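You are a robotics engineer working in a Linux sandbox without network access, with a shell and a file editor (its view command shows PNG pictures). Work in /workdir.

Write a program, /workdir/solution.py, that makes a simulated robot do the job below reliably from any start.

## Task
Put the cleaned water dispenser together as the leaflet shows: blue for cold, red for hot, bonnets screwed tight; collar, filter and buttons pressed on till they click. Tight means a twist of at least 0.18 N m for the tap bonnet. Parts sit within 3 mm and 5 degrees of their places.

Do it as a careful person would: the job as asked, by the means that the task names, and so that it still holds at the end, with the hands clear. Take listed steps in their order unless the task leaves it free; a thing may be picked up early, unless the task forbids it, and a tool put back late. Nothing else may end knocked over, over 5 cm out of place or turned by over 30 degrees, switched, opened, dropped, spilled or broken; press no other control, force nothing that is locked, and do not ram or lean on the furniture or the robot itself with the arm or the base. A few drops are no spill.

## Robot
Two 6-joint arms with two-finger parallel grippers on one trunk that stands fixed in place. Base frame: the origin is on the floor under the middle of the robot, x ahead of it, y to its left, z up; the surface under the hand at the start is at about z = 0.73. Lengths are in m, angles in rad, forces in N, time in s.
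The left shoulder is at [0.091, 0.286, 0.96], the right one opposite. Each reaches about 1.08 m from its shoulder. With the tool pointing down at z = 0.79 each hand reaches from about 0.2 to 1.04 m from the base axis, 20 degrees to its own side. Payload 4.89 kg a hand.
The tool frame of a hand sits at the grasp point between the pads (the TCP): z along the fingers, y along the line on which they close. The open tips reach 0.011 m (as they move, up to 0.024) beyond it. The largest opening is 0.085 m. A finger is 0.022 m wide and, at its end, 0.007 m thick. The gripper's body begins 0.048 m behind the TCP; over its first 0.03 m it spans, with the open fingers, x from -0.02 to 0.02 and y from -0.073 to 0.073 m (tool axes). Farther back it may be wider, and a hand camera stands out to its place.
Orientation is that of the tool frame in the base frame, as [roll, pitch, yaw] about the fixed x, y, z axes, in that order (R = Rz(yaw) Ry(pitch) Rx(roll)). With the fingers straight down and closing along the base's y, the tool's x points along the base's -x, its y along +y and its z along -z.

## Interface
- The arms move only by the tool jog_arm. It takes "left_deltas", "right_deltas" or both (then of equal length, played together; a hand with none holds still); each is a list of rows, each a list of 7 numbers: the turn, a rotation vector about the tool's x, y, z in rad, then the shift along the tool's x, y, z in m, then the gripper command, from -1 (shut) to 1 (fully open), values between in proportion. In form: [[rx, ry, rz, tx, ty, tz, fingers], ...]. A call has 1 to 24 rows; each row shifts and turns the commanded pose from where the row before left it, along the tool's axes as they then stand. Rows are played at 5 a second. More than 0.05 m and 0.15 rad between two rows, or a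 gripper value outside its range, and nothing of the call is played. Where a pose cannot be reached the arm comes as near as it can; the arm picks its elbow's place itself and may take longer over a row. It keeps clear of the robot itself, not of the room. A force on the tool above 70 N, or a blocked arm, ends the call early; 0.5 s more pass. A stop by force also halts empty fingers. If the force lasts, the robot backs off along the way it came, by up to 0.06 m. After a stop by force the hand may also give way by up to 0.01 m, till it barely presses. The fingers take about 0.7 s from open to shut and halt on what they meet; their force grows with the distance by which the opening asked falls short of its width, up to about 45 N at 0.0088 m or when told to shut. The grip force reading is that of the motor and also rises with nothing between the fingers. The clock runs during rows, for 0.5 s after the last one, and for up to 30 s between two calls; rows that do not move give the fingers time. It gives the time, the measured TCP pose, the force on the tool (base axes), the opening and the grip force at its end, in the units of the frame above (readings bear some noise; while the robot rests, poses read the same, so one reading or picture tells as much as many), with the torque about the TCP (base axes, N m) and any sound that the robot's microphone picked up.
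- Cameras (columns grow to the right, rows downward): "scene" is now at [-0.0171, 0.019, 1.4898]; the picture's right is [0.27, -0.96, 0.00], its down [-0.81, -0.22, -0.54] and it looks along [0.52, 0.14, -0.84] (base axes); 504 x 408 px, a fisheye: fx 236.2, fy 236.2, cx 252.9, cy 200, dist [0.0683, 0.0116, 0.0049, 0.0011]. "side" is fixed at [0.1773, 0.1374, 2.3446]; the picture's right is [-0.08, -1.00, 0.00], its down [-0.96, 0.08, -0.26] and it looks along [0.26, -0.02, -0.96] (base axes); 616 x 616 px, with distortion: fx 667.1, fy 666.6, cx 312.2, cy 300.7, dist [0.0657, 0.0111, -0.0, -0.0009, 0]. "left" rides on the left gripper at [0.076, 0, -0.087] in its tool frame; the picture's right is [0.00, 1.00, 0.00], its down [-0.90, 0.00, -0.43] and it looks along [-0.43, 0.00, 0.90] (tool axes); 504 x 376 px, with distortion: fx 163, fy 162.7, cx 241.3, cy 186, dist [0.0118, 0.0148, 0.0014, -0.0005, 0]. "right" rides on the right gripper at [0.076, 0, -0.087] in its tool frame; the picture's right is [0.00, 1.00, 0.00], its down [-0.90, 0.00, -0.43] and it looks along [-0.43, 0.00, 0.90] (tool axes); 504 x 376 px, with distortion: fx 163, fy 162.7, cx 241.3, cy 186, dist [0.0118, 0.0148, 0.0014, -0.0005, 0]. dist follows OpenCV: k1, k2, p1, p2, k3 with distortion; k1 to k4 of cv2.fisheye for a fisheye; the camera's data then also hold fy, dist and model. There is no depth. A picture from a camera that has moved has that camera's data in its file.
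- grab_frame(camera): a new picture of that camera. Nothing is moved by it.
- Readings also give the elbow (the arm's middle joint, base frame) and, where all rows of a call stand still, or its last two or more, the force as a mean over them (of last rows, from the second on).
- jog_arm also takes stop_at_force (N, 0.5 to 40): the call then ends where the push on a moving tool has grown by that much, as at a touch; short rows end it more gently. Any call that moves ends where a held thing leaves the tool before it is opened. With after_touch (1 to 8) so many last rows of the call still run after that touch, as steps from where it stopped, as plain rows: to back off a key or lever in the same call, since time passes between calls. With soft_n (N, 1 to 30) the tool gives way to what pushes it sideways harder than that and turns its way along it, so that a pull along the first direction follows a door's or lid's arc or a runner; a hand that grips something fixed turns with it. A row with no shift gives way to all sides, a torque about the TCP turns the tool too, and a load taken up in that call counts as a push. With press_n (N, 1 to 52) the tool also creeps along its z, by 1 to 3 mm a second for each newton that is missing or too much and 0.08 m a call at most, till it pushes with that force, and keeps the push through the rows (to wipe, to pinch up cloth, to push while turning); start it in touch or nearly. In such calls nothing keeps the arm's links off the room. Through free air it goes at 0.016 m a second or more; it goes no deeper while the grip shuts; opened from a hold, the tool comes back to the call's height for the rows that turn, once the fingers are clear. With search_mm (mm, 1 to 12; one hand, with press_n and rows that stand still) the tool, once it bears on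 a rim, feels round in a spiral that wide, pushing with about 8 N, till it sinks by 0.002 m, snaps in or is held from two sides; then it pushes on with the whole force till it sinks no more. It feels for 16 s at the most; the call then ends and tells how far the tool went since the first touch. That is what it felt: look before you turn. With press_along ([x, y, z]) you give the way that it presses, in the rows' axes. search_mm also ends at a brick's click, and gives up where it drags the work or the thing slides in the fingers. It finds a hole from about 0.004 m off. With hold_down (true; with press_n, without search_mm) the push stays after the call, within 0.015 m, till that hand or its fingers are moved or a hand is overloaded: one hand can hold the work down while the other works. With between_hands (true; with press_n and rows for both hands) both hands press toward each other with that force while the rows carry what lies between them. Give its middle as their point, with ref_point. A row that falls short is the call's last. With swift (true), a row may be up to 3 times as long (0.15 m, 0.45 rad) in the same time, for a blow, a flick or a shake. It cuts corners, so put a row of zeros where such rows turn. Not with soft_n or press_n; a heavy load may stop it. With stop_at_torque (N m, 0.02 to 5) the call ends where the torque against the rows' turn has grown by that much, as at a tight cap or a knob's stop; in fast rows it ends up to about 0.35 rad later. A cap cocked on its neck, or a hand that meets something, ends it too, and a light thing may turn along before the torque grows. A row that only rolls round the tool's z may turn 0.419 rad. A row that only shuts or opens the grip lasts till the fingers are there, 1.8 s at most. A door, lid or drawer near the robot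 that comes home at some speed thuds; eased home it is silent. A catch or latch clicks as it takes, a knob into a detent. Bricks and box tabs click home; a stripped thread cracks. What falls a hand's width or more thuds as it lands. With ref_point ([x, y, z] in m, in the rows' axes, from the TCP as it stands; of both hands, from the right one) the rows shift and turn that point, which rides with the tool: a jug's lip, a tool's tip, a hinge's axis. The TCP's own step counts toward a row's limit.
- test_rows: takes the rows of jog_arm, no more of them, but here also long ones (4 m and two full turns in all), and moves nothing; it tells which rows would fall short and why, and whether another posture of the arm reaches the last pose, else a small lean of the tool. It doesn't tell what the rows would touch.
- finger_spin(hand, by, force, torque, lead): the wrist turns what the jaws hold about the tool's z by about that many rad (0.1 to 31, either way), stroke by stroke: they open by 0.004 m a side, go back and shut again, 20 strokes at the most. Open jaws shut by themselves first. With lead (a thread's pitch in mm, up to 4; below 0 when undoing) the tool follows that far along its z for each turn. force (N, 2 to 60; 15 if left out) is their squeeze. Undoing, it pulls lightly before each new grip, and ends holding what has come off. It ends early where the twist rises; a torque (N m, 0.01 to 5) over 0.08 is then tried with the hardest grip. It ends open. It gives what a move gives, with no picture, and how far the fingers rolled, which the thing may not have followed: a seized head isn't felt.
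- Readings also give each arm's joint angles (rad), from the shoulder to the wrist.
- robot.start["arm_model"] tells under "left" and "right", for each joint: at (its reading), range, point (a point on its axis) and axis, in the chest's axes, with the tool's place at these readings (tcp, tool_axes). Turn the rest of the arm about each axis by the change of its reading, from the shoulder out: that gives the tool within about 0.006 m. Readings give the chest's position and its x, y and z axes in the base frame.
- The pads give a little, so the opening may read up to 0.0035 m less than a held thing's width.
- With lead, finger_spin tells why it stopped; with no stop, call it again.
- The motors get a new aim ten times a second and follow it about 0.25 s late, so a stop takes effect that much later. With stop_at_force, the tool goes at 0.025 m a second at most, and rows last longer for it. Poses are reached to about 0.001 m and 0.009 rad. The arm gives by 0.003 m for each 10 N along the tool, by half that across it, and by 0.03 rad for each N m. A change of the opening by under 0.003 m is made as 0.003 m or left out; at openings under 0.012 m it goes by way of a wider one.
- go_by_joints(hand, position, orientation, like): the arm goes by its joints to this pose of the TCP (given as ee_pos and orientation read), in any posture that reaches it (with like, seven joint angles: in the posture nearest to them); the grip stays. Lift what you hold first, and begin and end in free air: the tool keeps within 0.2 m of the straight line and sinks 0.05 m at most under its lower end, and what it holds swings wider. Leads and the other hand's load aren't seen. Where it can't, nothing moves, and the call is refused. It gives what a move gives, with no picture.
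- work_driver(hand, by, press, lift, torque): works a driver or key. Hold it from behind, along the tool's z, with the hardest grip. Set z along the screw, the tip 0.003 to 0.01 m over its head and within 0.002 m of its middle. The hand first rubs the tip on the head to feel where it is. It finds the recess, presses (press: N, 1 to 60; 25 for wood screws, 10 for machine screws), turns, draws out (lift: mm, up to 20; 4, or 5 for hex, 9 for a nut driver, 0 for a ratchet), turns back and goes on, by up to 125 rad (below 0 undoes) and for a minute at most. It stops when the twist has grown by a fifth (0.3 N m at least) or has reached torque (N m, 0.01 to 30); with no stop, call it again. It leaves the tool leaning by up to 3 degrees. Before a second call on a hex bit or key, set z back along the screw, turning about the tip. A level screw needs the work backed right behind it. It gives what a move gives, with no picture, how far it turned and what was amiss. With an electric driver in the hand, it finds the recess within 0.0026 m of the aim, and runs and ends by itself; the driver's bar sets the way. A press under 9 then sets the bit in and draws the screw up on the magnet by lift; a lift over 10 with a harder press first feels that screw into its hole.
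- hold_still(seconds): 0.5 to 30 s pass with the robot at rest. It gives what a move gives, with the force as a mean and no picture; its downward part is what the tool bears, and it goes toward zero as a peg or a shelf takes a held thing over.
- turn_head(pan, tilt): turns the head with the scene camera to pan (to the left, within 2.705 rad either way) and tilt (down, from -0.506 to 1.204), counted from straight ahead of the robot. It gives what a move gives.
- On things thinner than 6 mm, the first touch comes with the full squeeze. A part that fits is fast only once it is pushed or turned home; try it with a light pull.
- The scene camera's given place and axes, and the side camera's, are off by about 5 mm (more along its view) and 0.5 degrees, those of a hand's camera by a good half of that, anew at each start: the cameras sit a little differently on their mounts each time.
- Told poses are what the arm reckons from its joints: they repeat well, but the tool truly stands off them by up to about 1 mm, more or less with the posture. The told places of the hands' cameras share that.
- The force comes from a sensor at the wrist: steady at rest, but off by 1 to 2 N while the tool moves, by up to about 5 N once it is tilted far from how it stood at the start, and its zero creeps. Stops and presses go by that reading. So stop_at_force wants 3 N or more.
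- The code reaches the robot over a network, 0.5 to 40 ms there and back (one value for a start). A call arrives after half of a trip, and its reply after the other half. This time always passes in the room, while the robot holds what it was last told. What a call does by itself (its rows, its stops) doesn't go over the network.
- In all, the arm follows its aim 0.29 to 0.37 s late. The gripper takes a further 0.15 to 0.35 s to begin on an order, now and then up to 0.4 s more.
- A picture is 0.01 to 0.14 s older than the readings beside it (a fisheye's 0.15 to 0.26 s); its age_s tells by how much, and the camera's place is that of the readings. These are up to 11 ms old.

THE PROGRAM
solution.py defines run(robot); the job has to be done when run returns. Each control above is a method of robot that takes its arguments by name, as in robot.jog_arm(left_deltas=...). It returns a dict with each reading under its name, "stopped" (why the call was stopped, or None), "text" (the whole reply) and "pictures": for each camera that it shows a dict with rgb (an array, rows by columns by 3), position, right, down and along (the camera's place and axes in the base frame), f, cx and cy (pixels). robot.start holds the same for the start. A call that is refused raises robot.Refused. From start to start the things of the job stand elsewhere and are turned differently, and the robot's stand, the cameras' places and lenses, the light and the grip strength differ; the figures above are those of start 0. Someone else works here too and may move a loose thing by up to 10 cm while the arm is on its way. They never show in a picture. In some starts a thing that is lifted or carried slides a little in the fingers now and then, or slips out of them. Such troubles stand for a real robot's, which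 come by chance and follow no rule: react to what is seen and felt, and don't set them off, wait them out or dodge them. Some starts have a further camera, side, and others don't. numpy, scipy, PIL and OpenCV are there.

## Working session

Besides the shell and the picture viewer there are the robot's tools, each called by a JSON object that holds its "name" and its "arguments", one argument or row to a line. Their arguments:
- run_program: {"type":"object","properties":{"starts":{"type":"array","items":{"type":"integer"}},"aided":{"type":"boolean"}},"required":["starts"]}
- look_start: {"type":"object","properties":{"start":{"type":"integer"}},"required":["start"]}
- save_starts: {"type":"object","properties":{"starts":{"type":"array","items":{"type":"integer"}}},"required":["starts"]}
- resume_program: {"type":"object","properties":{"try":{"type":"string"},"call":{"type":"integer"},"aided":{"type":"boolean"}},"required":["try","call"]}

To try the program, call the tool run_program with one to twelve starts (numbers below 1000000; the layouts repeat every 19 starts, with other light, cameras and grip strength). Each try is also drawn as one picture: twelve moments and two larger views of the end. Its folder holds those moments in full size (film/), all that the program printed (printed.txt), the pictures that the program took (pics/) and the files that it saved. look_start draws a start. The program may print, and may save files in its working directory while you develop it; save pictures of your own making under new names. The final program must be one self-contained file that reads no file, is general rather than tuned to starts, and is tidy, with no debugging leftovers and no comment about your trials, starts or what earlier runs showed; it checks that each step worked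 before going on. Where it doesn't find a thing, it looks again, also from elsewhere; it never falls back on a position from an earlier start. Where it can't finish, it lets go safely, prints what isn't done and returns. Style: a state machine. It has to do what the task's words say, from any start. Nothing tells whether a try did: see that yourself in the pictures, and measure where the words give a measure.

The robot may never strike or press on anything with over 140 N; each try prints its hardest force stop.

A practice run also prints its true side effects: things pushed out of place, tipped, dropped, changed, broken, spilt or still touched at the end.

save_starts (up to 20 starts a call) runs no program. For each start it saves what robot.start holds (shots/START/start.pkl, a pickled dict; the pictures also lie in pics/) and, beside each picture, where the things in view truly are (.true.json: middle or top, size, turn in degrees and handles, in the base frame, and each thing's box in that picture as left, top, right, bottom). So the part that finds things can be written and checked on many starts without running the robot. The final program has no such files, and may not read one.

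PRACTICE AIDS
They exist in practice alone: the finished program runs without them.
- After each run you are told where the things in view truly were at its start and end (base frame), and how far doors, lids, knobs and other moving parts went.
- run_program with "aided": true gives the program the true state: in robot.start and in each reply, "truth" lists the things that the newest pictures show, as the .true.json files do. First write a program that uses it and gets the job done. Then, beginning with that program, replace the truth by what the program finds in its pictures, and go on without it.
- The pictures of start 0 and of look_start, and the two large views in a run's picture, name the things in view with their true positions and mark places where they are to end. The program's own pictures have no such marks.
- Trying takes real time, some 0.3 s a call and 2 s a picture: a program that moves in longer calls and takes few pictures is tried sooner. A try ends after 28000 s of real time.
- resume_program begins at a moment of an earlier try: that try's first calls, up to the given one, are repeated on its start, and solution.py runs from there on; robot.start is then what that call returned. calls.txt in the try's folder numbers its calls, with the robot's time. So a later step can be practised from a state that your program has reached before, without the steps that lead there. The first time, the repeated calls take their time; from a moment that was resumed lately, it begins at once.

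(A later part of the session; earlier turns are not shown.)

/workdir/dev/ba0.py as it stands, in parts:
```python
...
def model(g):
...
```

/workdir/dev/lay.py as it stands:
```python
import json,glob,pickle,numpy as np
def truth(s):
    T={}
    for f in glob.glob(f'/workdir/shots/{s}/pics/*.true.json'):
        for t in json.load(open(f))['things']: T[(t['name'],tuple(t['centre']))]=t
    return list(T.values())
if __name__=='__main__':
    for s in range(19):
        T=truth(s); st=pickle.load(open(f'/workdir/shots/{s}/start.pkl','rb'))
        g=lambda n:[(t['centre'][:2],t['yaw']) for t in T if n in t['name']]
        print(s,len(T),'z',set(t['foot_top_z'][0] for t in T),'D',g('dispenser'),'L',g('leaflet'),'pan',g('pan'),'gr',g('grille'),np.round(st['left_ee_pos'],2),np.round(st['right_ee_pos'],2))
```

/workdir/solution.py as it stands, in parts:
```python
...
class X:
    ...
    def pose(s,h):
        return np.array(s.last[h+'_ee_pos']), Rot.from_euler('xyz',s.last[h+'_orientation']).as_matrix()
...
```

View /workdir/tmp/a.png

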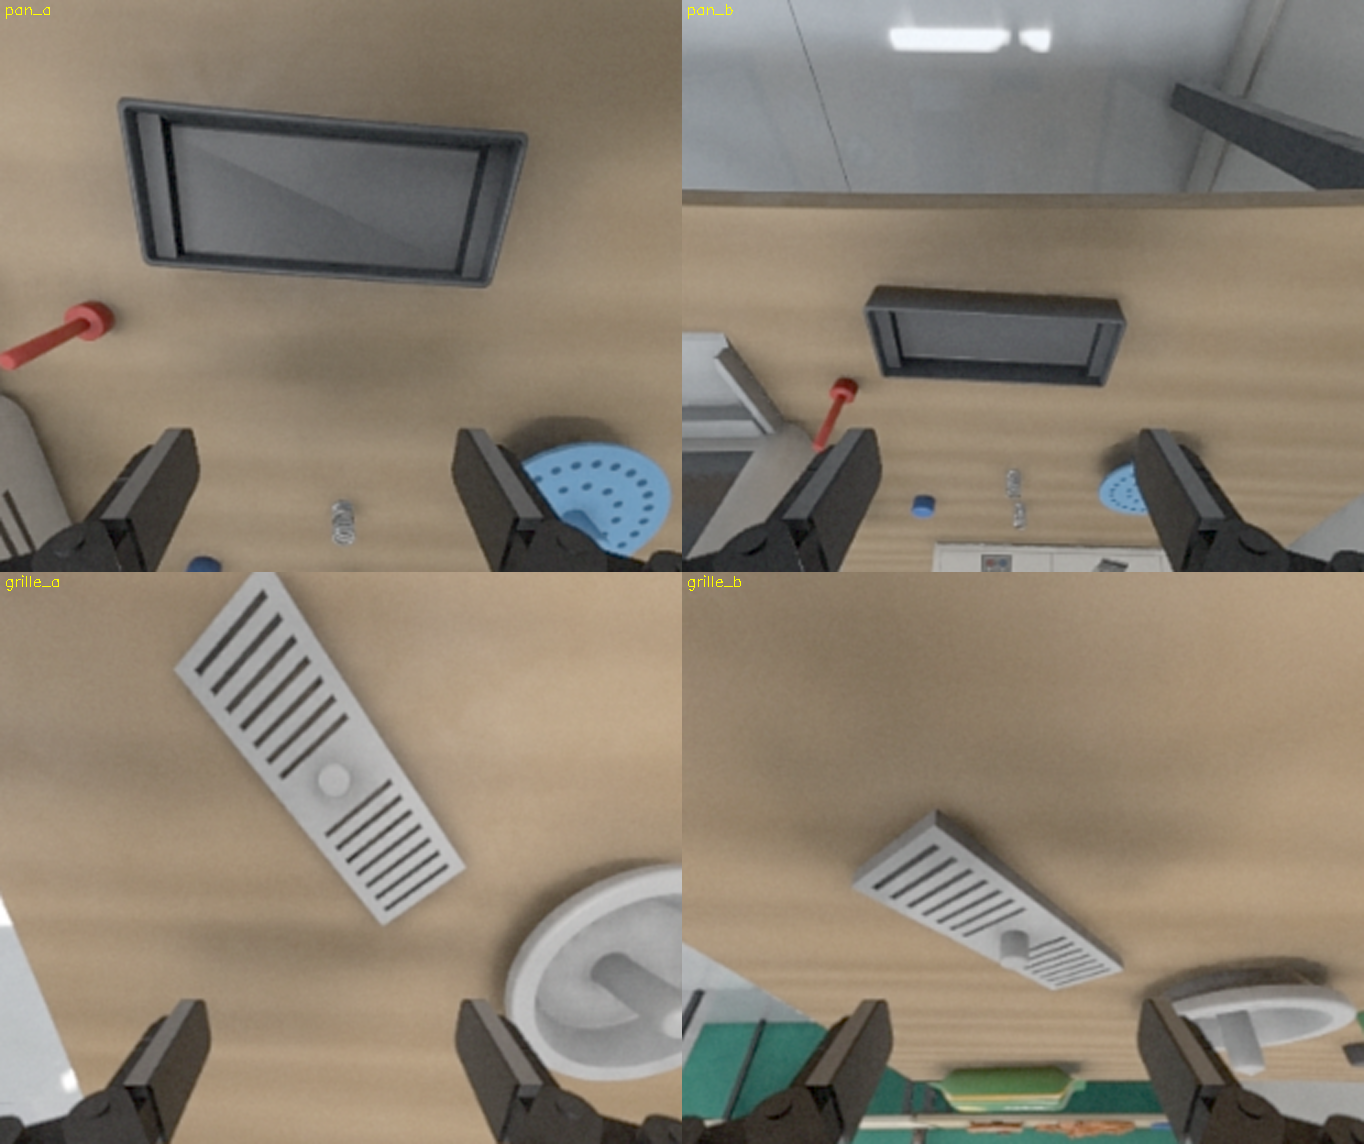

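```bash
mkdir -p /workdir/src; cd /workdir/src; cat > a_head.py <<'EOF'
"""Assembles the desk water dispenser in the order of its leaflet.

The hand cameras find the dispenser, the parts and whatever else stands on the table. A model of
both arms is used to choose grasps and ways that touch nothing. A state machine then takes part
after part: look, pick, carry, align, insert, fasten, check. Units are m, rad, N and N m.
"""
import functools
from collections import namedtuple
from dataclasses import dataclass, field

import cv2
import numpy as np
from scipy import ndimage
from scipy.optimize import least_squares
from scipy.spatial.transform import Rotation

PI = np.pi
UP = np.array([0.0, 0.0, 1.0])


class Trouble(Exception):
    """A step did not go as it should."""
EOF
cat > b_shapes.py <<'EOF'


# ------------------------------------------------------------------------------------------------
# Shapes of the things
# ------------------------------------------------------------------------------------------------

def wrap(angle):
    return (angle + PI) % (2 * PI) - PI


def turn(vector):
    return Rotation.from_rotvec(vector).as_matrix()


def turn_z(angle):
    c, s = np.cos(angle), np.sin(angle)
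    return np.array([[c, -s, 0.0], [s, c, 0.0], [0.0, 0.0, 1.0]])


def length(vectors):
    return np.linalg.norm(vectors, axis=-1)


class Frame:
    """A place and three axes (the columns of `axes`)."""

    def __init__(self, origin, axes):
        self.origin, self.axes = np.array(origin, float), np.array(axes, float)

    @classmethod
    def level(cls, x, y, z, yaw=0.0):
        return cls((x, y, z), turn_z(yaw))

    @property
    def yaw(self):
        return np.arctan2(-self.axes[0, 1], self.axes[1, 1])

    @property
    def tilt(self):
        return np.arccos(np.clip(self.axes[2, 2], -1, 1))

    def outer(self, points):
        return np.asarray(points) @ self.axes.T + self.origin

    def inner(self, points):
        return (np.asarray(points) - self.origin) @ self.axes

    def inverse(self):
        return Frame(-self.origin @ self.axes, self.axes.T)

    def __matmul__(self, other):
        return Frame(self.outer(other.origin), self.axes @ other.axes)


@dataclass(frozen=True)
class Solid:
    """An upright rounded box: a rectangle of half sides dx, dy about (x, y), widened by radius."""
    z0: float
    z1: float
    radius: float
    dx: float = 0.0
    dy: float = 0.0
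    x: float = 0.0
    y: float = 0.0
    taper: float = 0.0

    def distance(self, points):
        u = np.abs(points[:, 0] - self.x) - self.dx
        v = np.abs(points[:, 1] - self.y) - self.dy
        side = np.hypot(np.maximum(u, 0), np.maximum(v, 0)) + np.minimum(np.maximum(u, v), 0) - self.radius
        lid = np.maximum(self.z0 - points[:, 2], points[:, 2] - self.z1)
        return np.hypot(np.maximum(side, 0), np.maximum(lid, 0)) + np.minimum(np.maximum(side, lid), 0)

    @functools.cached_property
    def corners(self):
        """Points round the bottom and top rims; the solid is their convex hull."""
        angle = (np.arange(32) + 0.5) * PI / 16
        way = np.c_[np.cos(angle), np.sin(angle)]
        core = np.sign(way) * (self.dx, self.dy) + (self.x, self.y)
        return np.vstack([np.c_[core + way * radius, np.full(32, z)]
                          for radius, z in ((self.radius - self.taper, self.z0), (self.radius, self.z1))])


@dataclass(frozen=True)
class Kind:
    """A sort of part, standing on its foot. The fingers take it `width` wide, their tips at `tips`."""
    name: str
    solids: tuple
    width: float
    tips: float
    oblong: bool = False

    @property
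    def height(self):
        return max(s.z1 for s in self.solids)

    @property
    def radius(self):
        return max(np.hypot(s.dx, s.dy) + s.radius for s in self.solids)


BAFFLE = Kind("baffle", (Solid(0, .031, .013), Solid(.031, .034, .05), Solid(.034, .052, .007)), .014, .037)
COLLAR = Kind("collar", (Solid(0, .018, .0515, taper=.0065), Solid(.018, .03, .062), Solid(.03, .056, .010)),
              .020, .034)
FILTER = Kind("filter", (Solid(0, .026, .012),), .024, .007)
VALVE = Kind("valve", (Solid(0, .012, .009), Solid(.012, .058, .0035)), .007, .040)
SPRING = Kind("spring", (Solid(0, .024, .007),), .014, .012)
BONNET = Kind("bonnet", (Solid(0, .020, .018),), .036, .004)
BUTTON = Kind("button", (Solid(0, .016, .012),), .024, .003)
PAN = Kind("pan", (Solid(0, .024, .003, .026, .072),), .058, .008, oblong=True)
GRILLE = Kind("grille", (Solid(0, .009, .0005, .0245, .07), Solid(.009, .023, .007)), .014, .011, oblong=True)

# The dispenser's frame lies on the table under the middle of its body, x toward the taps.
BODY = Solid(0, .205, .017, .078, .078)
TANK = Solid(.125, .4, .052, x=-.002)
NIPPLE = Solid(.205, .215, .005, x=.070, y=.072)
TAP_X, COLD_Y, HOT_Y, TAP_TOP = .145, -.035, .035, .165
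FITTINGS = (NIPPLE, Solid(0, .004, 0, .045, .081, x=.14), Solid(0, .016, 0, .009, .081, x=.104),
            *(Solid(0, .016, 0, .0405, .0025, x=.1355, y=y) for y in (-.0785, .0785)),
            *(solid for y in (COLD_Y, HOT_Y) for solid in (
                Solid(.125, TAP_TOP, .0135, x=TAP_X, y=y), Solid(.105, .125, .008, x=TAP_X, y=y),
                Solid(.128, .150, 0, .02, .010, x=.115, y=y))))

# A step puts a part's foot at `seat` in the dispenser's frame, coming down from `entry` above it.
Step = namedtuple("Step", "label kind colour seat entry")
STEPS = (
    Step("baffle", BAFFLE, "blue", (TANK.x, 0, .130), .078),
    Step("collar", COLLAR, "grey", (TANK.x, 0, .187), .020),
    Step("filter", FILTER, "green", (NIPPLE.x, NIPPLE.y, .205), .010),
    Step("cold valve", VALVE, "blue", (TAP_X, COLD_Y, .132), .033),
    Step("hot valve", VALVE, "red", (TAP_X, HOT_Y, .132), .033),
    Step("cold spring", SPRING, "grey", (TAP_X, COLD_Y, .146), .044),
    Step("hot spring", SPRING, "grey", (TAP_X, HOT_Y, .146), .044),
    Step("cold bonnet", BONNET, "dark", (TAP_X, COLD_Y, .1545), .0355),
    Step("hot bonnet", BONNET, "dark", (TAP_X, HOT_Y, .1545), .0355),
    Step("cold button", BUTTON, "blue", (TAP_X, COLD_Y, .181), .009),
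    Step("hot button", BUTTON, "red", (TAP_X, HOT_Y, .181), .009),
    Step("drip pan", PAN, "dark", (.144, 0, .004), .013),
    Step("grille", GRILLE, "grey", (.144, 0, .019), .010),
)


@dataclass(eq=False)
class Part:
    """A loose part, with the frame of its foot."""
    kind: Kind
    colour: str
    frame: Frame
    score: float = 1.0


def dispenser_distance(points):
    """Distance of points, given in the dispenser's frame, from the bare dispenser."""
    distance = np.maximum(BODY.distance(points), -TANK.distance(points))
    front = points[:, 0] > 0.02
    near = points[front]
    distance[front] = np.min([distance[front]] + [solid.distance(near) for solid in FITTINGS], axis=0)
    return distance


class Clutter:
    """Whatever else may stand on the table, as a grid of distances."""
    CELL = 0.01
    SHAPE = (130, 200, 50)

    def __init__(self, table):
        self.corner = np.array([0.1, -1.0, table]) + self.CELL / 2
        self.field = np.ones(self.SHAPE, np.float32)
        self.tabletop = np.ones(self.SHAPE[:2], np.float32)

    def fill(self, occupied):
        if occupied.any():
            self.field = (ndimage.distance_transform_edt(~occupied) * self.CELL - self.CELL / 2).astype(np.float32)

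    def distance(self, points):
        return ndimage.map_coordinates(self.field, ((points - self.corner) / self.CELL).T, order=1, mode="nearest")

    def inland(self, xy):
        """How far within the table's edge these places lie."""
        cells = (np.atleast_2d(xy)[:, :2] - self.corner[:2]) / self.CELL
        return ndimage.map_coordinates(self.tabletop, cells.T, order=1, mode="nearest")


@dataclass
class World:
    """All that is known of the table and the things on it."""
    table: float
    dispenser: Frame = None
    clutter: Clutter = None
    loose: list = field(default_factory=list)
    fitted: list = field(default_factory=list)

    def seat(self, step):
        return self.dispenser @ Frame.level(*step.seat)

    def bodies(self, without=None):
        """Kind and frame of each part, loose or fitted."""
        return ([(part.kind, part.frame) for part in self.loose if part is not without]
                + [(step.kind, self.seat(step)) for step in self.fitted])

    def distance(self, points, radii, without=None, horizon=0.06):
        """Free space round each of the spheres, up to `horizon`."""
        gap = np.minimum(points[:, 2] - self.table - radii, horizon)
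        low = np.flatnonzero(points[:, 2] - radii < self.table + 0.38)
        points, radii, free = points[low], radii[low], gap[low]
        if self.clutter:
            free = np.minimum(free, self.clutter.distance(points) - radii)

        def nearby(frame, extent):
            reach = radii + extent + horizon
            offset = points - frame.origin
            return np.flatnonzero(np.einsum("ij,ij->i", offset, offset) < reach * reach)

        if self.dispenser:
            i = nearby(self.dispenser, 0.25)
            free[i] = np.minimum(free[i], dispenser_distance(self.dispenser.inner(points[i])) - radii[i])
        for kind, frame in self.bodies(without):
            i = nearby(frame, np.hypot(kind.radius, kind.height))
            local = frame.inner(points[i])
            for solid in kind.solids:
                free[i] = np.minimum(free[i], solid.distance(local) - radii[i])
        gap[low] = free
        return gap
EOF
cat > c_arm.py <<'EOF'


# ------------------------------------------------------------------------------------------------
# Model of the arms
# ------------------------------------------------------------------------------------------------
# A pose is [x, y, z, yaw, lean]: the jaws always close along a level line, and the tool leans about
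# that line. With yaw 0 the camera is on the robot's side; a positive lean turns the camera upward.

FULL_OPENING = 0.085
PAD_HALF_WIDTH = 0.011


def tool_axes(poses):
    poses = np.asarray(poses)
    cy, sy, cl, sl = np.cos(poses[..., 3]), np.sin(poses[..., 3]), np.cos(poses[..., 4]), np.sin(poses[..., 4])
    return np.stack([np.stack([-cl * cy, -cl * sy, sl], -1), np.stack([-sy, cy, 0 * cy], -1),
                     np.stack([-sl * cy, -sl * sy, -cl], -1)], -1)


def tool_frame(pose):
    return Frame(pose[:3], tool_axes(pose))


def raised(pose, height):
    return np.asarray(pose) + np.multiply.outer(height, (0, 0, 1.0, 0, 0))


def tip_depth(opening):
    """How far the fingertips reach beyond the TCP."""
    return np.sqrt(.0575 ** 2 - (opening / 2 - .0057) ** 2) - .033


def chain(a, b, count):
    return np.linspace(np.asarray(a, float), np.asarray(b, float), count)


@functools.lru_cache(maxsize=64)
def hand_spheres(opening):
    """Rows of x, y, z, radius, slack in the tool frame. The pads' slack lets them come closer to things."""
    pad, tip = opening / 2, tip_depth(opening)
    joint = np.array([pad + .0075, tip - .0445])
    knuckle = joint + (.018, -.0065)
    swing = 0.57 - np.arcsin((pad - .0057) / .0575)
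    crank = np.array([.0306 + .0318 * np.cos(swing), -.0835 + .0318 * np.sin(swing)])
    links = ((chain((pad + .0005, tip), (pad + .007, tip), 2), (-.011, .011), 0.0, .003),
             (chain((pad + .004, tip - .004), (pad + .004, tip - .036), 5), (-.007, 0, .007), .004, .003),
             (chain((pad + .007, tip - .018), knuckle, 5), (-.007, .007), .0055, .001),
             (chain(knuckle, crank, 7)[1:], (-.0075, .0075), .006, 0.0),
             (chain(crank, (.0306, -.0835), 3)[1:], (-.008, .008), .008, 0.0),
             (chain(joint, (.0132, -.0775), 5)[:-1], (-.0135, .0135), .006, 0.0))
    fingers = [(x, side * y, z, radius, slack) for line, across, radius, slack in links
               for y, z in line for x in across for side in (-1, 1)]
    body = [(0, y, -.068, .021) for y in (-.022, 0, .022)] + [(0, y, -.10, .033) for y in (-.012, .012)]
    body += [(0, 0, -.125, .042), (0, 0, -.16, .046), (0, 0, -.20, .048), (0, 0, -.235, .05), (0, 0, -.265, .05),
             (.082, -.006, -.10, .024), (.082, .006, -.10, .024), (.055, 0, -.115, .017),
             (-.043, -.005, -.098, .02), (-.043, .005, -.098, .02), (-.043, 0, -.112, .022)]
    return np.array(fingers + [(*sphere, 0.0) for sphere in body])


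def part_spheres(kind, frame):
    """Spheres round a part whose foot has this frame."""
    spheres = []
    for solid in kind.solids:
        radius = min(solid.radius + solid.dx, max((solid.z1 - solid.z0) / 2, .005))
        rims = solid.corners[32::2] if solid.radius + solid.dy > 2 * radius else np.zeros((1, 3))
        rims = rims - np.sign(rims) * radius * 0.7
        for z in np.arange(solid.z0, solid.z1, 1.5 * radius) + min(radius, (solid.z1 - solid.z0) / 2):
            for share in (1.0, 0.4) if solid.dy else (1.0,):
                spheres += [(*frame.outer((x, y * share, min(z, solid.z1))), radius * 1.2, 0.0) for x, y, _ in rims]
    return np.array(spheres)


class ArmModel:
    """Inverse kinematics and the room that the links take, for the posture with the elbow up."""

    def __init__(self, model, chest):
        points, tcp = np.array(model["point"]), np.array(model["tcp"])
        self.base = np.array(chest) + points[0]
        self.inward = -np.sign(self.base[1])
        across = np.array(model["axis"][1])
        along = [p - across * (p @ across) for p in points - points[0]]
        self.upper, self.fore = length(along[3]), length(along[4] - along[3])
        self.offset = (points[5] - points[0]) @ across
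        self.link = abs((points[6] - points[5]) @ model["axis"][5])
        self.tool = abs((tcp - points[5]) @ model["axis"][6])

    def solve(self, poses):
        """Joint angles and places for each pose, and its `ease`: the least room to a limit, in rad."""
        axes = tool_axes(poses)
        wrist = poses[:, :3] - self.tool * axes[:, :, 2]
        to = wrist - self.base
        radial = np.sqrt(np.maximum(to[:, 0] ** 2 + to[:, 1] ** 2 - self.offset ** 2, 1e-6))
        heading = np.arctan2(to[:, 1], to[:, 0]) - np.arctan2(self.offset, radial)
        ahead = np.stack([np.cos(heading), np.sin(heading), 0 * heading], -1)
        across = np.cross(UP, ahead)
        link = np.cross(axes[:, :, 2], across)
        square = length(link)
        link /= np.maximum(square, 1e-6)[:, None]
        link_ahead = np.sum(link * ahead, -1)
        r, h = radial - self.link * link_ahead, to[:, 2] - self.link * link[:, 2]
        cosine = (r * r + h * h - self.upper ** 2 - self.fore ** 2) / (2 * self.upper * self.fore)
        bend = np.arccos(np.clip(cosine, -1, 1))
        rise = np.arctan2(r, h) - np.arctan2(self.fore * np.sin(bend), self.upper + self.fore * np.cos(bend))
        nod = rise + bend - np.arctan2(-link[:, 2], link_ahead)
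        roll = np.arctan2(np.sum(link * axes[:, :, 1], -1), -np.sum(link * axes[:, :, 0], -1))
        ease = np.min([bend - 0.2, 2.6 - bend, 3.0 - np.abs(roll), square - 0.3, nod - 0.1, 3.3 - nod,
                       1.3 - np.abs(heading), 4 * (radial - 0.2)], axis=0)
        elbow = self.base + self.upper * (np.sin(rise)[:, None] * ahead + np.cos(rise)[:, None] * UP)
        return dict(ease=ease, bend=bend, yaw=heading - roll, elbow=elbow, wrist=wrist, link=link,
                    inward=self.inward * across)

    def unwound(self, poses):
        """The same poses, with the yaw that lies within the range of the last joint."""
        poses = np.array(poses, float)
        flat = poses.reshape(-1, 5)
        yaw = self.solve(flat)["yaw"]
        flat[:, 3] = yaw + wrap(flat[:, 3] - yaw)
        return poses

    def link_spheres(self, joints):
        """Centres (poses, spheres, 3) and radii of spheres round the links."""
        inward, elbow, wrist, link = (joints[name] for name in ("inward", "elbow", "wrist", "link"))
        knee = wrist - self.link * link
        pieces = ((self.base + .138 * inward, elbow + .138 * inward, 9, .056),
                  (elbow + .15 * inward, elbow, 4, .066),
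                  (elbow, knee - .127 * inward, 11, .047),
                  (knee - .145 * inward, knee, 5, .05),
                  (knee - .015 * link, wrist + .015 * link, 4, .05))
        return (np.concatenate([chain(a, b, count) for a, b, count, _ in pieces]).swapaxes(0, 1),
                np.concatenate([np.full(count, radius) for _, _, count, radius in pieces]))
EOF
cd ..; cat > dev/build.py <<'EOF'
import glob,sys
parts=sorted(glob.glob('/workdir/src/*.py'))
src=''.join(open(f).read() for f in parts)
extra=''.join(open(f).read() for f in sys.argv[1:])
open('/workdir/solution.py','w').write(src+('\n\n'+extra if extra else ''))
open('/workdir/dev/sol.py','w').write(src)
EOF
python dev/build.py; cd dev; python - <<'EOF'
from sol import *
import pickle,glob
np.set_printoptions(precision=4,suppress=True,linewidth=160)
s=pickle.load(open('/workdir/shots/0/start.pkl','rb'))
A={h:ArmModel(s['arm_model'][h],s['chest position']) for h in ('left','right')}
for h in A: print(vars(A[h]))
for f in sorted(glob.glob('../runs/006_start0/cal_*.pkl'))[:18:3]+['../runs/013_start0/button_at.pkl']:
    r=pickle.load(open(f,'rb'))['read']
    for h in A:
        R=Rotation.from_euler('xyz',r[h+'_orientation']).as_matrix()
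        yaw=np.arctan2(-R[0,1],R[1,1]); lean=np.arctan2(R[2,0],-R[2,2])
        p=np.array([[*r[h+'_ee_pos'],yaw,lean]])
        if abs(R[2,1])>0.02: continue
        j=A[h].solve(p)
        if h=='right' or '013' in f: print(h,p[0],np.abs(tool_axes(p)[0]-R).max().round(3),j['bend'],j['yaw'],j['elbow'][0],'|',r[h+'_joint angles'],r[h+'_elbow'])
print(len(hand_spheres(0.03)),tip_depth(0.085),tip_depth(0.024),tip_depth(0))
EOF
```

```text
{'base': array([0.0599, 0.42  , 0.9599]), 'inward': np.float64(-1.0), 'upper': np.float64(0.42499975159065134), 'fore': np.float64(0.39200159424414743), 'offset': np.float64(-0.13402471), 'link': np.float64(0.10001995000000004), 'tool': np.float64(0.24200974)}
{'base': array([ 0.0599, -0.42  ,  0.9599]), 'inward': np.float64(1.0), 'upper': np.float64(0.4249848611425125), 'fore': np.float64(0.3919781365732314), 'offset': np.float64(0.13400318999999997), 'link': np.float64(0.09993905999999995), 'tool': np.float64(0.24205219999999997)}
right [0.5993 0.0999 1.0534 0.0036 0.    ] 0.006 [0.9847] [0.0036] [ 0.2641 -0.2841  1.3069] | [0.586, 0.613, 0.0, 0.991, 1.606, 1.566, 0.583] [0.2601, -0.2791, 1.3081]
right [0.5586 0.1198 1.0367 2.0957 0.351 ] 0.005 [0.9688] [2.0814] [ 0.2503 -0.2416  1.2954] | [0.752, 0.663, 0.0, 0.965, 1.541, 1.911, -1.33] [0.2459, -0.236, 1.295]
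right [ 0.4599  0.0995  0.9637 -0.0036 -0.002 ] 0.002 [1.5125] [-0.0036] [ 0.1934 -0.3054  1.3468] | [0.71, 0.428, 0.0, 1.511, 1.941, 1.574, 0.714] [0.1889, -0.3, 1.347]
right [ 0.4357  0.0654  0.9504  0.7831 -0.44  ] 0.003 [2.0163] [0.7727] [ 0.1369 -0.3586  1.3733] | [0.672, 0.234, 0.0, 2.018, 2.688, 1.52, -0.099] [0.133, -0.353, 1.3731]
right [ 0.5849  0.075   1.0523 -1.0436 -0.004 ] 0.002 [1.1077] [-1.0436] [ 0.2438 -0.302   1.3244] | [0.571, 0.538, 0.0, 1.112, 1.651, 1.574, 1.614] [0.24, -0.2961, 1.3251]
right [ 0.5557  0.0742  1.0522 -2.0896 -0.    ] 0.001 [1.195] [-2.0896] [ 0.2238 -0.31    1.3362] | [0.592, 0.483, 0.0, 1.196, 1.679, 1.571, 2.679] [0.2199, -0.3039, 1.336]
left [ 0.6729  0.2734  0.7571 -1.5686  0.003 ] 0.001 [1.7716] [-1.5686] [0.3199 0.4144 1.296 ] | [0.023, 0.658, 0.0, 1.773, 2.431, 1.574, -1.548] [0.32, 0.4069, 1.2961]
right [ 0.4989 -0.2492  1.1005 -0.0004  0.    ] 0.002 [1.7646] [-0.0004] [ 0.0218 -0.4232  1.3832] | [0.084, -0.089, 0.0, 1.765, 1.676, 1.573, 0.084] [0.0211, -0.416, 1.3829]
122 0.011181557238286656 0.024153827518373604 0.0242167807552994
```

```bash
cd /workdir/src; python - <<'EOF'
import re
s=open('b_shapes.py').read()
a=s.index("# A step puts"); b=s.index("@dataclass(eq=False)\nclass Part")
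s=s[:a]+'''# A step puts a part's foot at `seat` in the dispenser's frame. The foot meets the dispenser `entry`
# above the seat. The fingers let go at `short` from the seat where they cannot follow all the way.
Step = namedtuple("Step", "label kind colour seat entry short", defaults=[(0, 0, 0)])
STEPS = (
    Step("baffle", BAFFLE, "blue", (TANK.x, 0, .130), .078),
    Step("collar", COLLAR, "grey", (TANK.x, 0, .187), .018),
    Step("filter", FILTER, "green", (NIPPLE.x, NIPPLE.y, .205), .010),
    Step("cold valve", VALVE, "blue", (TAP_X, COLD_Y, .132), .033),
    Step("hot valve", VALVE, "red", (TAP_X, HOT_Y, .132), .033),
    Step("cold spring", SPRING, "grey", (TAP_X, COLD_Y, .146), .044, (0, 0, .009)),
    Step("hot spring", SPRING, "grey", (TAP_X, HOT_Y, .146), .044, (0, 0, .009)),
    Step("cold bonnet", BONNET, "dark", (TAP_X, COLD_Y, .1545), .0355),
    Step("hot bonnet", BONNET, "dark", (TAP_X, HOT_Y, .1545), .0355),
    Step("cold button", BUTTON, "blue", (TAP_X, COLD_Y, .181), .009),
    Step("hot button", BUTTON, "red", (TAP_X, HOT_Y, .181), .009),
    Step("drip pan", PAN, "dark", (.144, 0, .004), .012, (.02, 0, 0)),
    Step("grille", GRILLE, "grey", (.144, 0, .019), .009),
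)


'''+s[b:]
s=s.replace('''    fitted: list = field(default_factory=list)

    def seat(self, step):
        return self.dispenser @ Frame.level(*step.seat)
''','''    fitted: list = field(default_factory=list)
    sides: tuple = (-0.6, 0.6)

    def seat(self, step):
        return self.dispenser @ Frame.level(*step.seat)

    def release(self, step):
        return self.seat(step) @ Frame.level(*step.short)
''')
s=s.replace('''        gap = np.minimum(points[:, 2] - self.table - radii, horizon)
''','''        gap = np.minimum(points[:, 2] - self.table, np.minimum(points[:, 1] - self.sides[0], self.sides[1] - points[:, 1]))
        gap = np.minimum(gap - radii, horizon)
''')
open('b_shapes.py','w').write(s)
EOF
cat > d_plan.py <<'EOF'


# ------------------------------------------------------------------------------------------------
# Planning
# ------------------------------------------------------------------------------------------------

# How the hand holds a part: its lean, its yaw against the part's, and how far from the part's middle.
Grasp = namedtuple("Grasp", "lean yaw along", defaults=[0.0, 0.0])
# One carry: the hand takes the part at `pick` and sets it down at `place`, on the seat or on `spot`.
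Carry = namedtuple("Carry", "cost side grasp pick place spot", defaults=[None])

LEAST_GAP = 0.003
JAW_PLAY = 0.008
YAWS = np.arange(36) * PI / 18
ROUND_GRASPS = [Grasp(np.radians(a)) for a in (0, -10, 10, -20, 20, -30, 30, -40, 40)]
TRUNK = Solid(0, .82, 0, .17, .58, x=.02)


def holding_poses(kind, foot, yaws, grasp):
    """Poses in which the pads hold a part that stands at `foot`, one for each of the part's yaws."""
    yaws = np.asarray(yaws, float) + grasp.yaw
    poses = np.stack(np.broadcast_arrays(0.0, 0.0, 0.0, yaws, grasp.lean), -1)
    touch = np.array([-0.014 * grasp.lean, 0, tip_depth(kind.width)])
    height = kind.tips + (touch[0] + PAD_HALF_WIDTH * np.sign(grasp.lean)) * np.sin(grasp.lean)
    along = grasp.along * np.sign(grasp.lean) * np.stack([np.cos(yaws), np.sin(yaws), 0 * yaws], -1)
    poses[..., :3] = foot + along + height * UP - tool_axes(poses) @ touch
    return poses


def part_yaws(kind, frame):
    """The yaws that a part in this frame may as well be said to have."""
    return frame.yaw + (np.array([0, PI]) if kind.oblong else YAWS)


def grasps_for(kind, fitting):
    """Grasps that can fit a part into the dispenser or, if not `fitting`, just move it about."""
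    if not kind.oblong:
        return ROUND_GRASPS
    if not fitting:
        return [Grasp(grasp.lean, yaw) for grasp in ROUND_GRASPS for yaw in ((PI / 2,) if kind is PAN else YAWS[:18:3])]
    if kind is PAN:
        return [Grasp(np.radians(a), PI / 2, .05) for a in (50, 55, 60, 65, -35, -40, -45)]
    return [Grasp(np.radians(a), yaw) for a in (45, 55, 65, 72, -30, -40) for yaw in np.arange(24) * PI / 24]


def span(a, b):
    """A measure of the way between poses: about how far the parts of the hand travel."""
    step = np.asarray(b) - a
    return length(step[..., :3]) + 0.1 * np.abs(step[..., 3]) + 0.25 * np.abs(step[..., 4])


def fine_line(a, b, spacing=0.008):
    return chain(a, b, int(span(a, b) / spacing) + 2)


class Planner:
    """Chooses grasps and ways for one arm at a time, the other standing where `resting` says."""

    def __init__(self, world, arms, resting):
        self.world, self.arms, self.resting = world, arms, dict(resting)
        self.random = np.random.default_rng(0)

    def spheres(self, side, poses, hand):
        arm = self.arms[side]
        joints = arm.solve(poses)
        links, link_radii = arm.link_spheres(joints)
        centres = np.einsum("nij,mj->nmi", tool_axes(poses), hand[:, :3]) + poses[:, None, :3]
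        return joints, np.concatenate([links, centres], 1), np.r_[link_radii, hand[:, 3]]

    def examine(self, side, poses, opening, load=None, without=None):
        """For each pose the least free space round the arm (negative if out of reach), and a cost."""
        poses = np.reshape(poses, (-1, 5))
        free, cost = np.full(len(poses), -1.0), np.full(len(poses), np.inf)
        hand = hand_spheres(round(opening, 3))
        hand = hand if load is None else np.vstack([load, hand])
        able = np.flatnonzero(self.arms[side].solve(poses)["ease"] > 0)
        for batch in np.array_split(able, len(able) // 400 + 1) if len(able) else ():
            joints, centres, radii = self.spheres(side, poses[batch], hand)
            slack = np.r_[np.zeros(len(radii) - len(hand)), hand[:, 4]]
            gaps = self.world.distance(centres.reshape(-1, 3), np.tile(radii, len(batch)), without)
            gaps = gaps.reshape(len(batch), -1) + slack
            gaps[:, :-len(hand)] -= 0.005
            free[batch] = np.minimum(gaps.min(1), self.robot_gap(side, centres, radii, len(hand)))
            weights = np.where(slack > 0.002, 0.02, radii / 0.02)
            cost[batch] = np.exp(-np.maximum(gaps, 0) / 0.006) @ weights + 1.5 * np.exp(-joints["ease"] / 0.15)
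        return free, np.where(free >= LEAST_GAP, cost, np.inf)

    def robot_gap(self, side, centres, radii, hand_size):
        """Free space between an arm and the trunk, its own upper arm and the other arm."""
        def between(points, sizes, others, other_sizes):
            return (length(points[:, :, None] - others[:, None]) - sizes[:, None] - other_sizes).min((1, 2))

        other = "left" if side == "right" else "right"
        bulky = np.vstack([hand_spheres(FULL_OPENING)[-11:], (0, 0, -.035, .075, 0)])
        _, parked, parked_radii = self.spheres(other, self.resting[other][None], bulky)
        big = np.flatnonzero(radii > 0.02)
        tool = big[big >= len(radii) - hand_size]
        trunk = TRUNK.distance(centres[:, big].reshape(-1, 3)).reshape(len(centres), -1) - radii[big]
        return np.min([trunk.min(1), between(centres[:, big[::2]], radii[big[::2]], parked, parked_radii) - 0.03,
                       between(centres[:, tool], radii[tool], centres[:, :9:2], radii[:9:2]) - 0.03], axis=0)

    def descent_cost(self, side, poses, height, opening, without=None):
        """The cost of coming straight down by `height` onto each of the poses."""
        _, cost = self.examine(side, poses, opening, without=without)
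        for lift in np.linspace(0, height, int(height / 0.015) + 2)[:0:-1]:
            able = np.isfinite(cost)
            cost[able] = np.maximum(cost[able], self.examine(side, raised(poses[able], lift), opening, None, without)[1])
        return cost

    def table_option(self, side, part, frame, grasp):
        """Cost and pose of the best way to hold the part where it stands on the table in this frame."""
        poses = holding_poses(part.kind, frame.origin, part_yaws(part.kind, frame), grasp)
        cost = self.descent_cost(side, poses, 0.06, min(part.kind.width + 2.5 * JAW_PLAY, FULL_OPENING), part)
        cost += 0.1 * (1 - np.cos(poses[:, 3]))
        return cost.min(), self.arms[side].unwound(poses[cost.argmin()])

    def seat_option(self, side, step, part, grasp):
        """Cost and pose of the best way to hold the part on its seat, the camera facing the front panel."""
        frame = self.world.release(step)
        poses = holding_poses(step.kind, frame.origin, part_yaws(step.kind, frame), grasp)
        cost = self.descent_cost(side, poses, step.entry + 0.012, step.kind.width + JAW_PLAY, part)
        if step.kind is BONNET:
            cost += 3.0 / np.maximum(self.stroke_room(side, poses, part), 1e-9) * (cost.min() < np.inf)
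        cost += 0.0 if step.kind.oblong else 0.4 * (1 + np.cos(poses[:, 3] - self.world.dispenser.yaw))
        return cost.min(), self.arms[side].unwound(poses[cost.argmin()])

    def stroke_room(self, side, poses, without=None):
        """From each of a full circle of poses round a bonnet, by how many of them the hand can turn clockwise."""
        able = self.examine(side, poses, BONNET.width + JAW_PLAY, without=without)[0] >= LEAST_GAP
        able &= self.arms[side].solve(poses)["ease"] > 0.02
        return np.cumprod([np.roll(able, k) for k in range(13)], axis=0)[1:].sum(0)

    def carries(self, step, parts):
        """Ways to fit one of the parts, best first: directly, or by first setting it down elsewhere."""
        part = parts[0]
        fits = sorted(((cost + 2.5 * abs(grasp.lean) * (not step.kind.oblong), side, grasp, pose)
                       for side in self.arms for grasp in grasps_for(step.kind, True)
                       for cost, pose in [self.seat_option(side, step, part, grasp)] if cost < 1e3),
                      key=lambda fit: fit[0])
        direct = []
        for cost, side, grasp, place in fits:
            if direct and cost > min(carry.cost for carry, _ in direct) + 0.3:
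                break
            for part in parts:
                more, pick = self.table_option(side, part, part.frame, grasp)
                if more < np.inf:
                    direct.append((Carry(cost + more, side, grasp, pick, place), part))
        direct.sort(key=lambda option: option[0].cost)
        good = [option for option in direct if option[0].cost < fits[0][0] + 3.5]
        yield from good
        for part in parts:
            yield from ((carry, part) for carry in self.handovers(part, fits[:1] + fits[1:12:5]))
        yield from direct[len(good):]

    def free_spots(self, part):
        """Places on the table with room for the part, the roomiest first."""
        xy = np.mgrid[0.3:0.95:0.05, -0.55:0.56:0.05].reshape(2, -1).T
        points = np.c_[xy, np.full(len(xy), self.world.table + 0.1)]
        room = np.min([self.world.distance(points + height * UP, np.zeros(len(xy)), part, 0.3)
                       for height in (0.0, 0.1)], axis=0)
        for kind, frame in self.world.bodies(part):
            room = np.minimum(room, length(xy - frame.origin[:2]) - kind.radius + 0.03)
        room = np.minimum(room, self.world.clutter.inland(xy) + 0.02) - part.kind.radius
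        fit = (room > 0.02) & (self.world.dispenser.inner(points)[:, :2] ** 2 @ (1, 1) > (0.2 + part.kind.radius) ** 2)
        order = np.argsort(0.1 * length(xy - self.world.dispenser.origin[:2]) - room)
        return [np.r_[xy[i], self.world.table] for i in order if fit[i]]

    def handovers(self, part, fits):
        """Carries to a spot from which one of the `fits` can take the part."""
        kind = part.kind
        takes = sorted(((cost + 2.5 * abs(grasp.lean), side, grasp, pose)
                        for side in self.arms for grasp in grasps_for(kind, False)
                        for cost, pose in [self.table_option(side, part, part.frame, grasp)] if cost < np.inf),
                       key=lambda take: take[0])
        spots = self.free_spots(part)
        for _, next_side, next_grasp, _ in fits:
            found = []
            for spot in spots:
                frames = [Frame.level(*spot, yaw) for yaw in (YAWS[:18:3] if kind.oblong else (0,))]
                onward = [self.table_option(next_side, part, frame, next_grasp)[0] for frame in frames]
                frame = frames[int(np.argmin(onward))]
                for cost, side, grasp, pick in takes[:8] if min(onward) < 2 else ():
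                    more, place = self.table_option(side, part, frame, grasp)
                    if more < 2:
                        found.append(Carry(cost + more + min(onward), side, grasp, pick, place, frame))
                        break
                if len(found) == 6:
                    break
            yield from sorted(found, key=lambda carry: carry.cost)[:2]

    def route(self, side, start, goal, opening, load=None, without=None):
        """Waypoints from start to goal that touch nothing: up, across and down if that can be done."""
        start, goal = self.arms[side].unwound([start, goal])
        ends = self.examine(side, [start, goal], opening, load, without)[0] - 0.001
        if ends[1] < 0:
            return None

        def clear(a, b, margin):
            line = fine_line(a, b)
            needed = np.minimum(margin, np.minimum(ends[0] + 0.2 * span(start, line), ends[1] + 0.2 * span(goal, line)))
            return all(np.all(self.examine(side, line[part], opening, load, without)[0] >= needed[part])
                       for part in (slice(2, None, 6), slice(None)))

        if span(start, goal) < 0.05 and clear(start, goal, 0.008):
            return [goal]
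        lowest = max(start[2], goal[2], self.world.table + 0.14)
        for margin in (0.025, 0.012):
            for height in lowest + np.arange(0, 0.3, 0.03):
                way = [start, raised(start, height - start[2]), raised(goal, height - goal[2]), goal]
                if all(clear(way[k], way[k + 1], margin) for k in (1, 0, 2)):
                    return way[1:]
        for margin in (0.015, 0.008):
            way = self.explore(start, goal, functools.partial(clear, margin=margin))
            if way:
                return way[1:]
        return None

    def explore(self, start, goal, clear):
        """Grows a tree of straight moves from each end till they meet, and shortens the way."""
        low = np.minimum(start, goal) - (0.2, 0.2, 0.0, 0.4, 0.0)
        high = np.maximum(start, goal) + (0.2, 0.2, 0.3, 0.4, 0.0)
        trees = [[start]], [[goal]]
        for count in range(500):
            grown, other = trees if count % 2 else trees[::-1]
            aim = self.random.uniform(low, high)
            branch = min(grown, key=lambda way: span(way[-1], aim))
            tip = branch[-1] + (aim - branch[-1]) * min(1.0, self.random.uniform(0.03, 0.15) / span(branch[-1], aim))
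            if not clear(branch[-1], tip):
                continue
            grown.append(branch + [tip])
            meeting = min(other, key=lambda way: span(way[-1], tip))
            if clear(tip, meeting[-1]):
                way = grown[-1] + meeting[::-1]
                way, short = (way if grown is trees[0] else way[::-1]), [start]
                while len(way) > 1:
                    way = way[next(k for k in range(len(way) - 1, 0, -1) if k == 1 or clear(way[0], way[k])):]
                    short.append(way[0])
                return short
        return None
EOF
cd ..; python dev/build.py; cat > dev/offline.py <<'EOF'
from sol import *
from lay import truth
import pickle,time,sys
np.set_printoptions(precision=3,suppress=True,linewidth=170)
KN={'baffle':BAFFLE,'collar':COLLAR,'filter':FILTER,'valve':VALVE,'spring':SPRING,'bonnet':BONNET,'button':BUTTON,'pan':PAN,'grille':GRILLE}
PARK={'left':np.array([.40,.40,1.22,0,0]),'right':np.array([.40,-.40,1.22,0,0])}
def world_from_truth(T):
    w=World(0.73); w.clutter=Clutter(0.73)
    for t in T:
        n=t['name'].split()[-1]; c=t['centre']; yaw=np.radians(t['yaw'])
        if n=='dispenser':
            a=yaw-PI/2; w.dispenser=Frame.level(c[0]-.045*np.cos(a),c[1]-.045*np.sin(a),0.73,a)
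        elif n in KN: w.loose.append(Part(KN[n],'',Frame.level(c[0],c[1],0.73,yaw+PI/2)))
    C=w.clutter; G=np.stack(np.meshgrid(*[np.arange(n) for n in C.SHAPE],indexing='ij'),-1)*C.CELL+C.corner
    occ=np.zeros(C.SHAPE,bool)
    for t in T:
        if t['name']=='leaflet':
            L=Frame.level(*t['centre'][:2],0.73,np.radians(t['yaw'])).inner(G)
            occ|=(abs(L[...,0])<.215)&(abs(L[...,1])<.1)&(L[...,2]<np.minimum(.272,(L[...,1]+.1)/.16*.265+.02))
    D=w.dispenser.inner(G); occ|=(abs(D[...,0]+.23)<.06)&(abs(D[...,1]-.52)<.11)&(D[...,2]<.05)
    C.fill(occ); top=(abs(D[...,0,0]+.045)<.33)&(abs(D[...,0,1])<.7)
    C.tabletop=ndimage.distance_transform_edt(top)*C.CELL
    y=w.dispenser.origin[1]; w.sides=(min(-.6,y-.7),max(.6,y+.7))
    return w
if __name__=='__main__':
  for s in map(int,sys.argv[1:]):
    st=pickle.load(open(f'/workdir/shots/{s}/start.pkl','rb'))
    A={h:ArmModel(st['arm_model'][h],st['chest position']) for h in ('left','right')}
    w=world_from_truth(truth(s)); P=Planner(w,A,PARK); print('START',s,w.dispenser.origin)
    for step in STEPS:
        t0=time.time(); parts=[p for p in w.loose if p.kind is step.kind]
        if step.kind in (VALVE,BUTTON): parts=parts[:1]
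        if not parts: print('  missing',step.label); w.fitted.append(step); continue
        for leg in range(3):
            c=next(P.carries(step,parts),None)
            if c is None: print('  NONE',step.label,parts[0].frame.origin); part=parts[0]; break
            c,part=c; k=step.kind
            load=part_spheres(k,tool_frame(c.pick).inverse()@part.frame)
            t1=time.time()
            r1=P.route(c.side,PARK[c.side],raised(c.pick,.06),k.width+.02,None,part)
            r2=P.route(c.side,raised(c.pick,.06),raised(c.place,.06 if c.spot else step.entry+.012),k.width,load,part)
            print(f'  {step.label:12s}{c.side:6s}cost {c.cost:.1f} lean {np.degrees(c.grasp.lean):.0f} pick',c.pick[:2],f'{np.degrees(c.pick[3]):.0f} place {np.degrees(c.place[3]):.0f}','SPOT' if c.spot else '',c.spot.origin[:2] if c.spot else '','routes',r1 and len(r1),r2 and len(r2),f't {t1-t0:.1f} {time.time()-t1:.1f}')
            if not c.spot: break
            part.frame=c.spot; t0=time.time()
        w.loose.remove(part); w.fitted.append(step)
EOF
cd dev; timeout 550 python offline.py 0 4
```

```text
START 0 [0.615 0.1   0.73 ]
  baffle      left  cost 0.7 lean 0 pick [0.589 0.503] -2 place 0   routes 3 3 t 0.9 0.1
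  collar      right cost 0.1 lean 0 pick [ 0.637 -0.22 ] 2 place 0   routes 3 3 t 0.6 0.1
  filter      right cost 0.3 lean 0 pick [ 0.676 -0.083] 38 place 0   routes 3 3 t 0.7 0.1
  cold valve  left  cost 0.2 lean 0 pick [ 0.462 -0.051] -4 place 0   routes 3 3 t 0.9 0.1
  hot valve   right cost 0.3 lean 0 pick [0.48  0.249] 2 place 0   routes 2 4 t 1.1 0.5
  cold spring left  cost 0.6 lean 0 pick [0.688 0.382] 1 place 0   routes 3 3 t 0.9 0.1
  hot spring  left  cost 0.6 lean 0 pick [0.615 0.375] -0 place 0   routes 3 3 t 0.8 0.1
  cold bonnet right cost 1.1 lean 0 pick [ 0.784 -0.002] 33 place 20   routes 2 3 t 1.1 0.1
  hot bonnet  right cost 1.3 lean -10 pick [ 0.56 -0.06] 59 place 20   routes 3 3 t 0.7 0.2
  cold button left  cost 0.4 lean 0 pick [0.673 0.274] -43 place 0   routes 3 3 t 0.4 0.2
  hot button  right cost 0.4 lean 0 pick [ 0.47  -0.174] 4 place 0   routes 3 3 t 0.5 0.0
  drip pan    left  cost 1.8 lean 60 pick [0.431 0.423] 86 place 90   routes 3 2 t 0.1 0.3
  grille      right cost 2.3 lean 65 pick [ 0.54  -0.357] 92 place 142   routes 3 4 t 0.8 3.6
START 4 [0.785 0.1   0.73 ]
  baffle      right cost 1.2 lean 10 pick [ 0.776 -0.162] 2 place 170   routes 1 3 t 0.5 0.1
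  collar      left  cost 0.1 lean 0 pick [0.663 0.491] 1 place -150   routes 3 3 t 0.3 0.1
  filter      left  cost 3.2 lean 40 pick [1.006 0.15 ] 104 place -150   routes 2 5 t 0.3 1.0
  cold valve  left  cost 1.3 lean 20 pick [0.89  0.436] -77 place -170   routes 1 3 t 0.2 0.1
  hot valve   right cost 3.2 lean 40 pick [ 0.912 -0.168] -88 place -130   routes 1 3 t 0.2 0.2
  cold spring left  cost 2.3 lean 20 pick [0.637 0.   ] -93 place -170   routes 2 3 t 0.3 0.1
  NONE hot spring [ 0.995 -0.044  0.73 ]
  cold bonnet left  cost 3.1 lean 20 pick [0.748 0.31 ] 3 place -150   routes 1 3 t 0.2 0.2
  hot bonnet  left  cost 3.6 lean -10 pick [0.708 0.242] -39 place 10   routes 1 3 t 0.2 0.4
  cold button right cost 2.7 lean 30 pick [ 0.944 -0.032] -130 place -130   routes 1 3 t 0.2 0.1
  hot button  left  cost 1.0 lean 10 pick [0.545 0.285] -6 place 140   routes 3 3 t 0.2 0.2
  drip pan    right cost 0.4 lean 0 pick [ 0.834 -0.331] 5 place 30 SPOT [0.5  0.25] routes 1 3 t 1.0 0.2
  drip pan    left  cost 1.4 lean 55 pick [0.551 0.279] 30 place 90   routes 3 2 t 0.1 3.2
  NONE grille [0.922 0.292 0.73 ]
```

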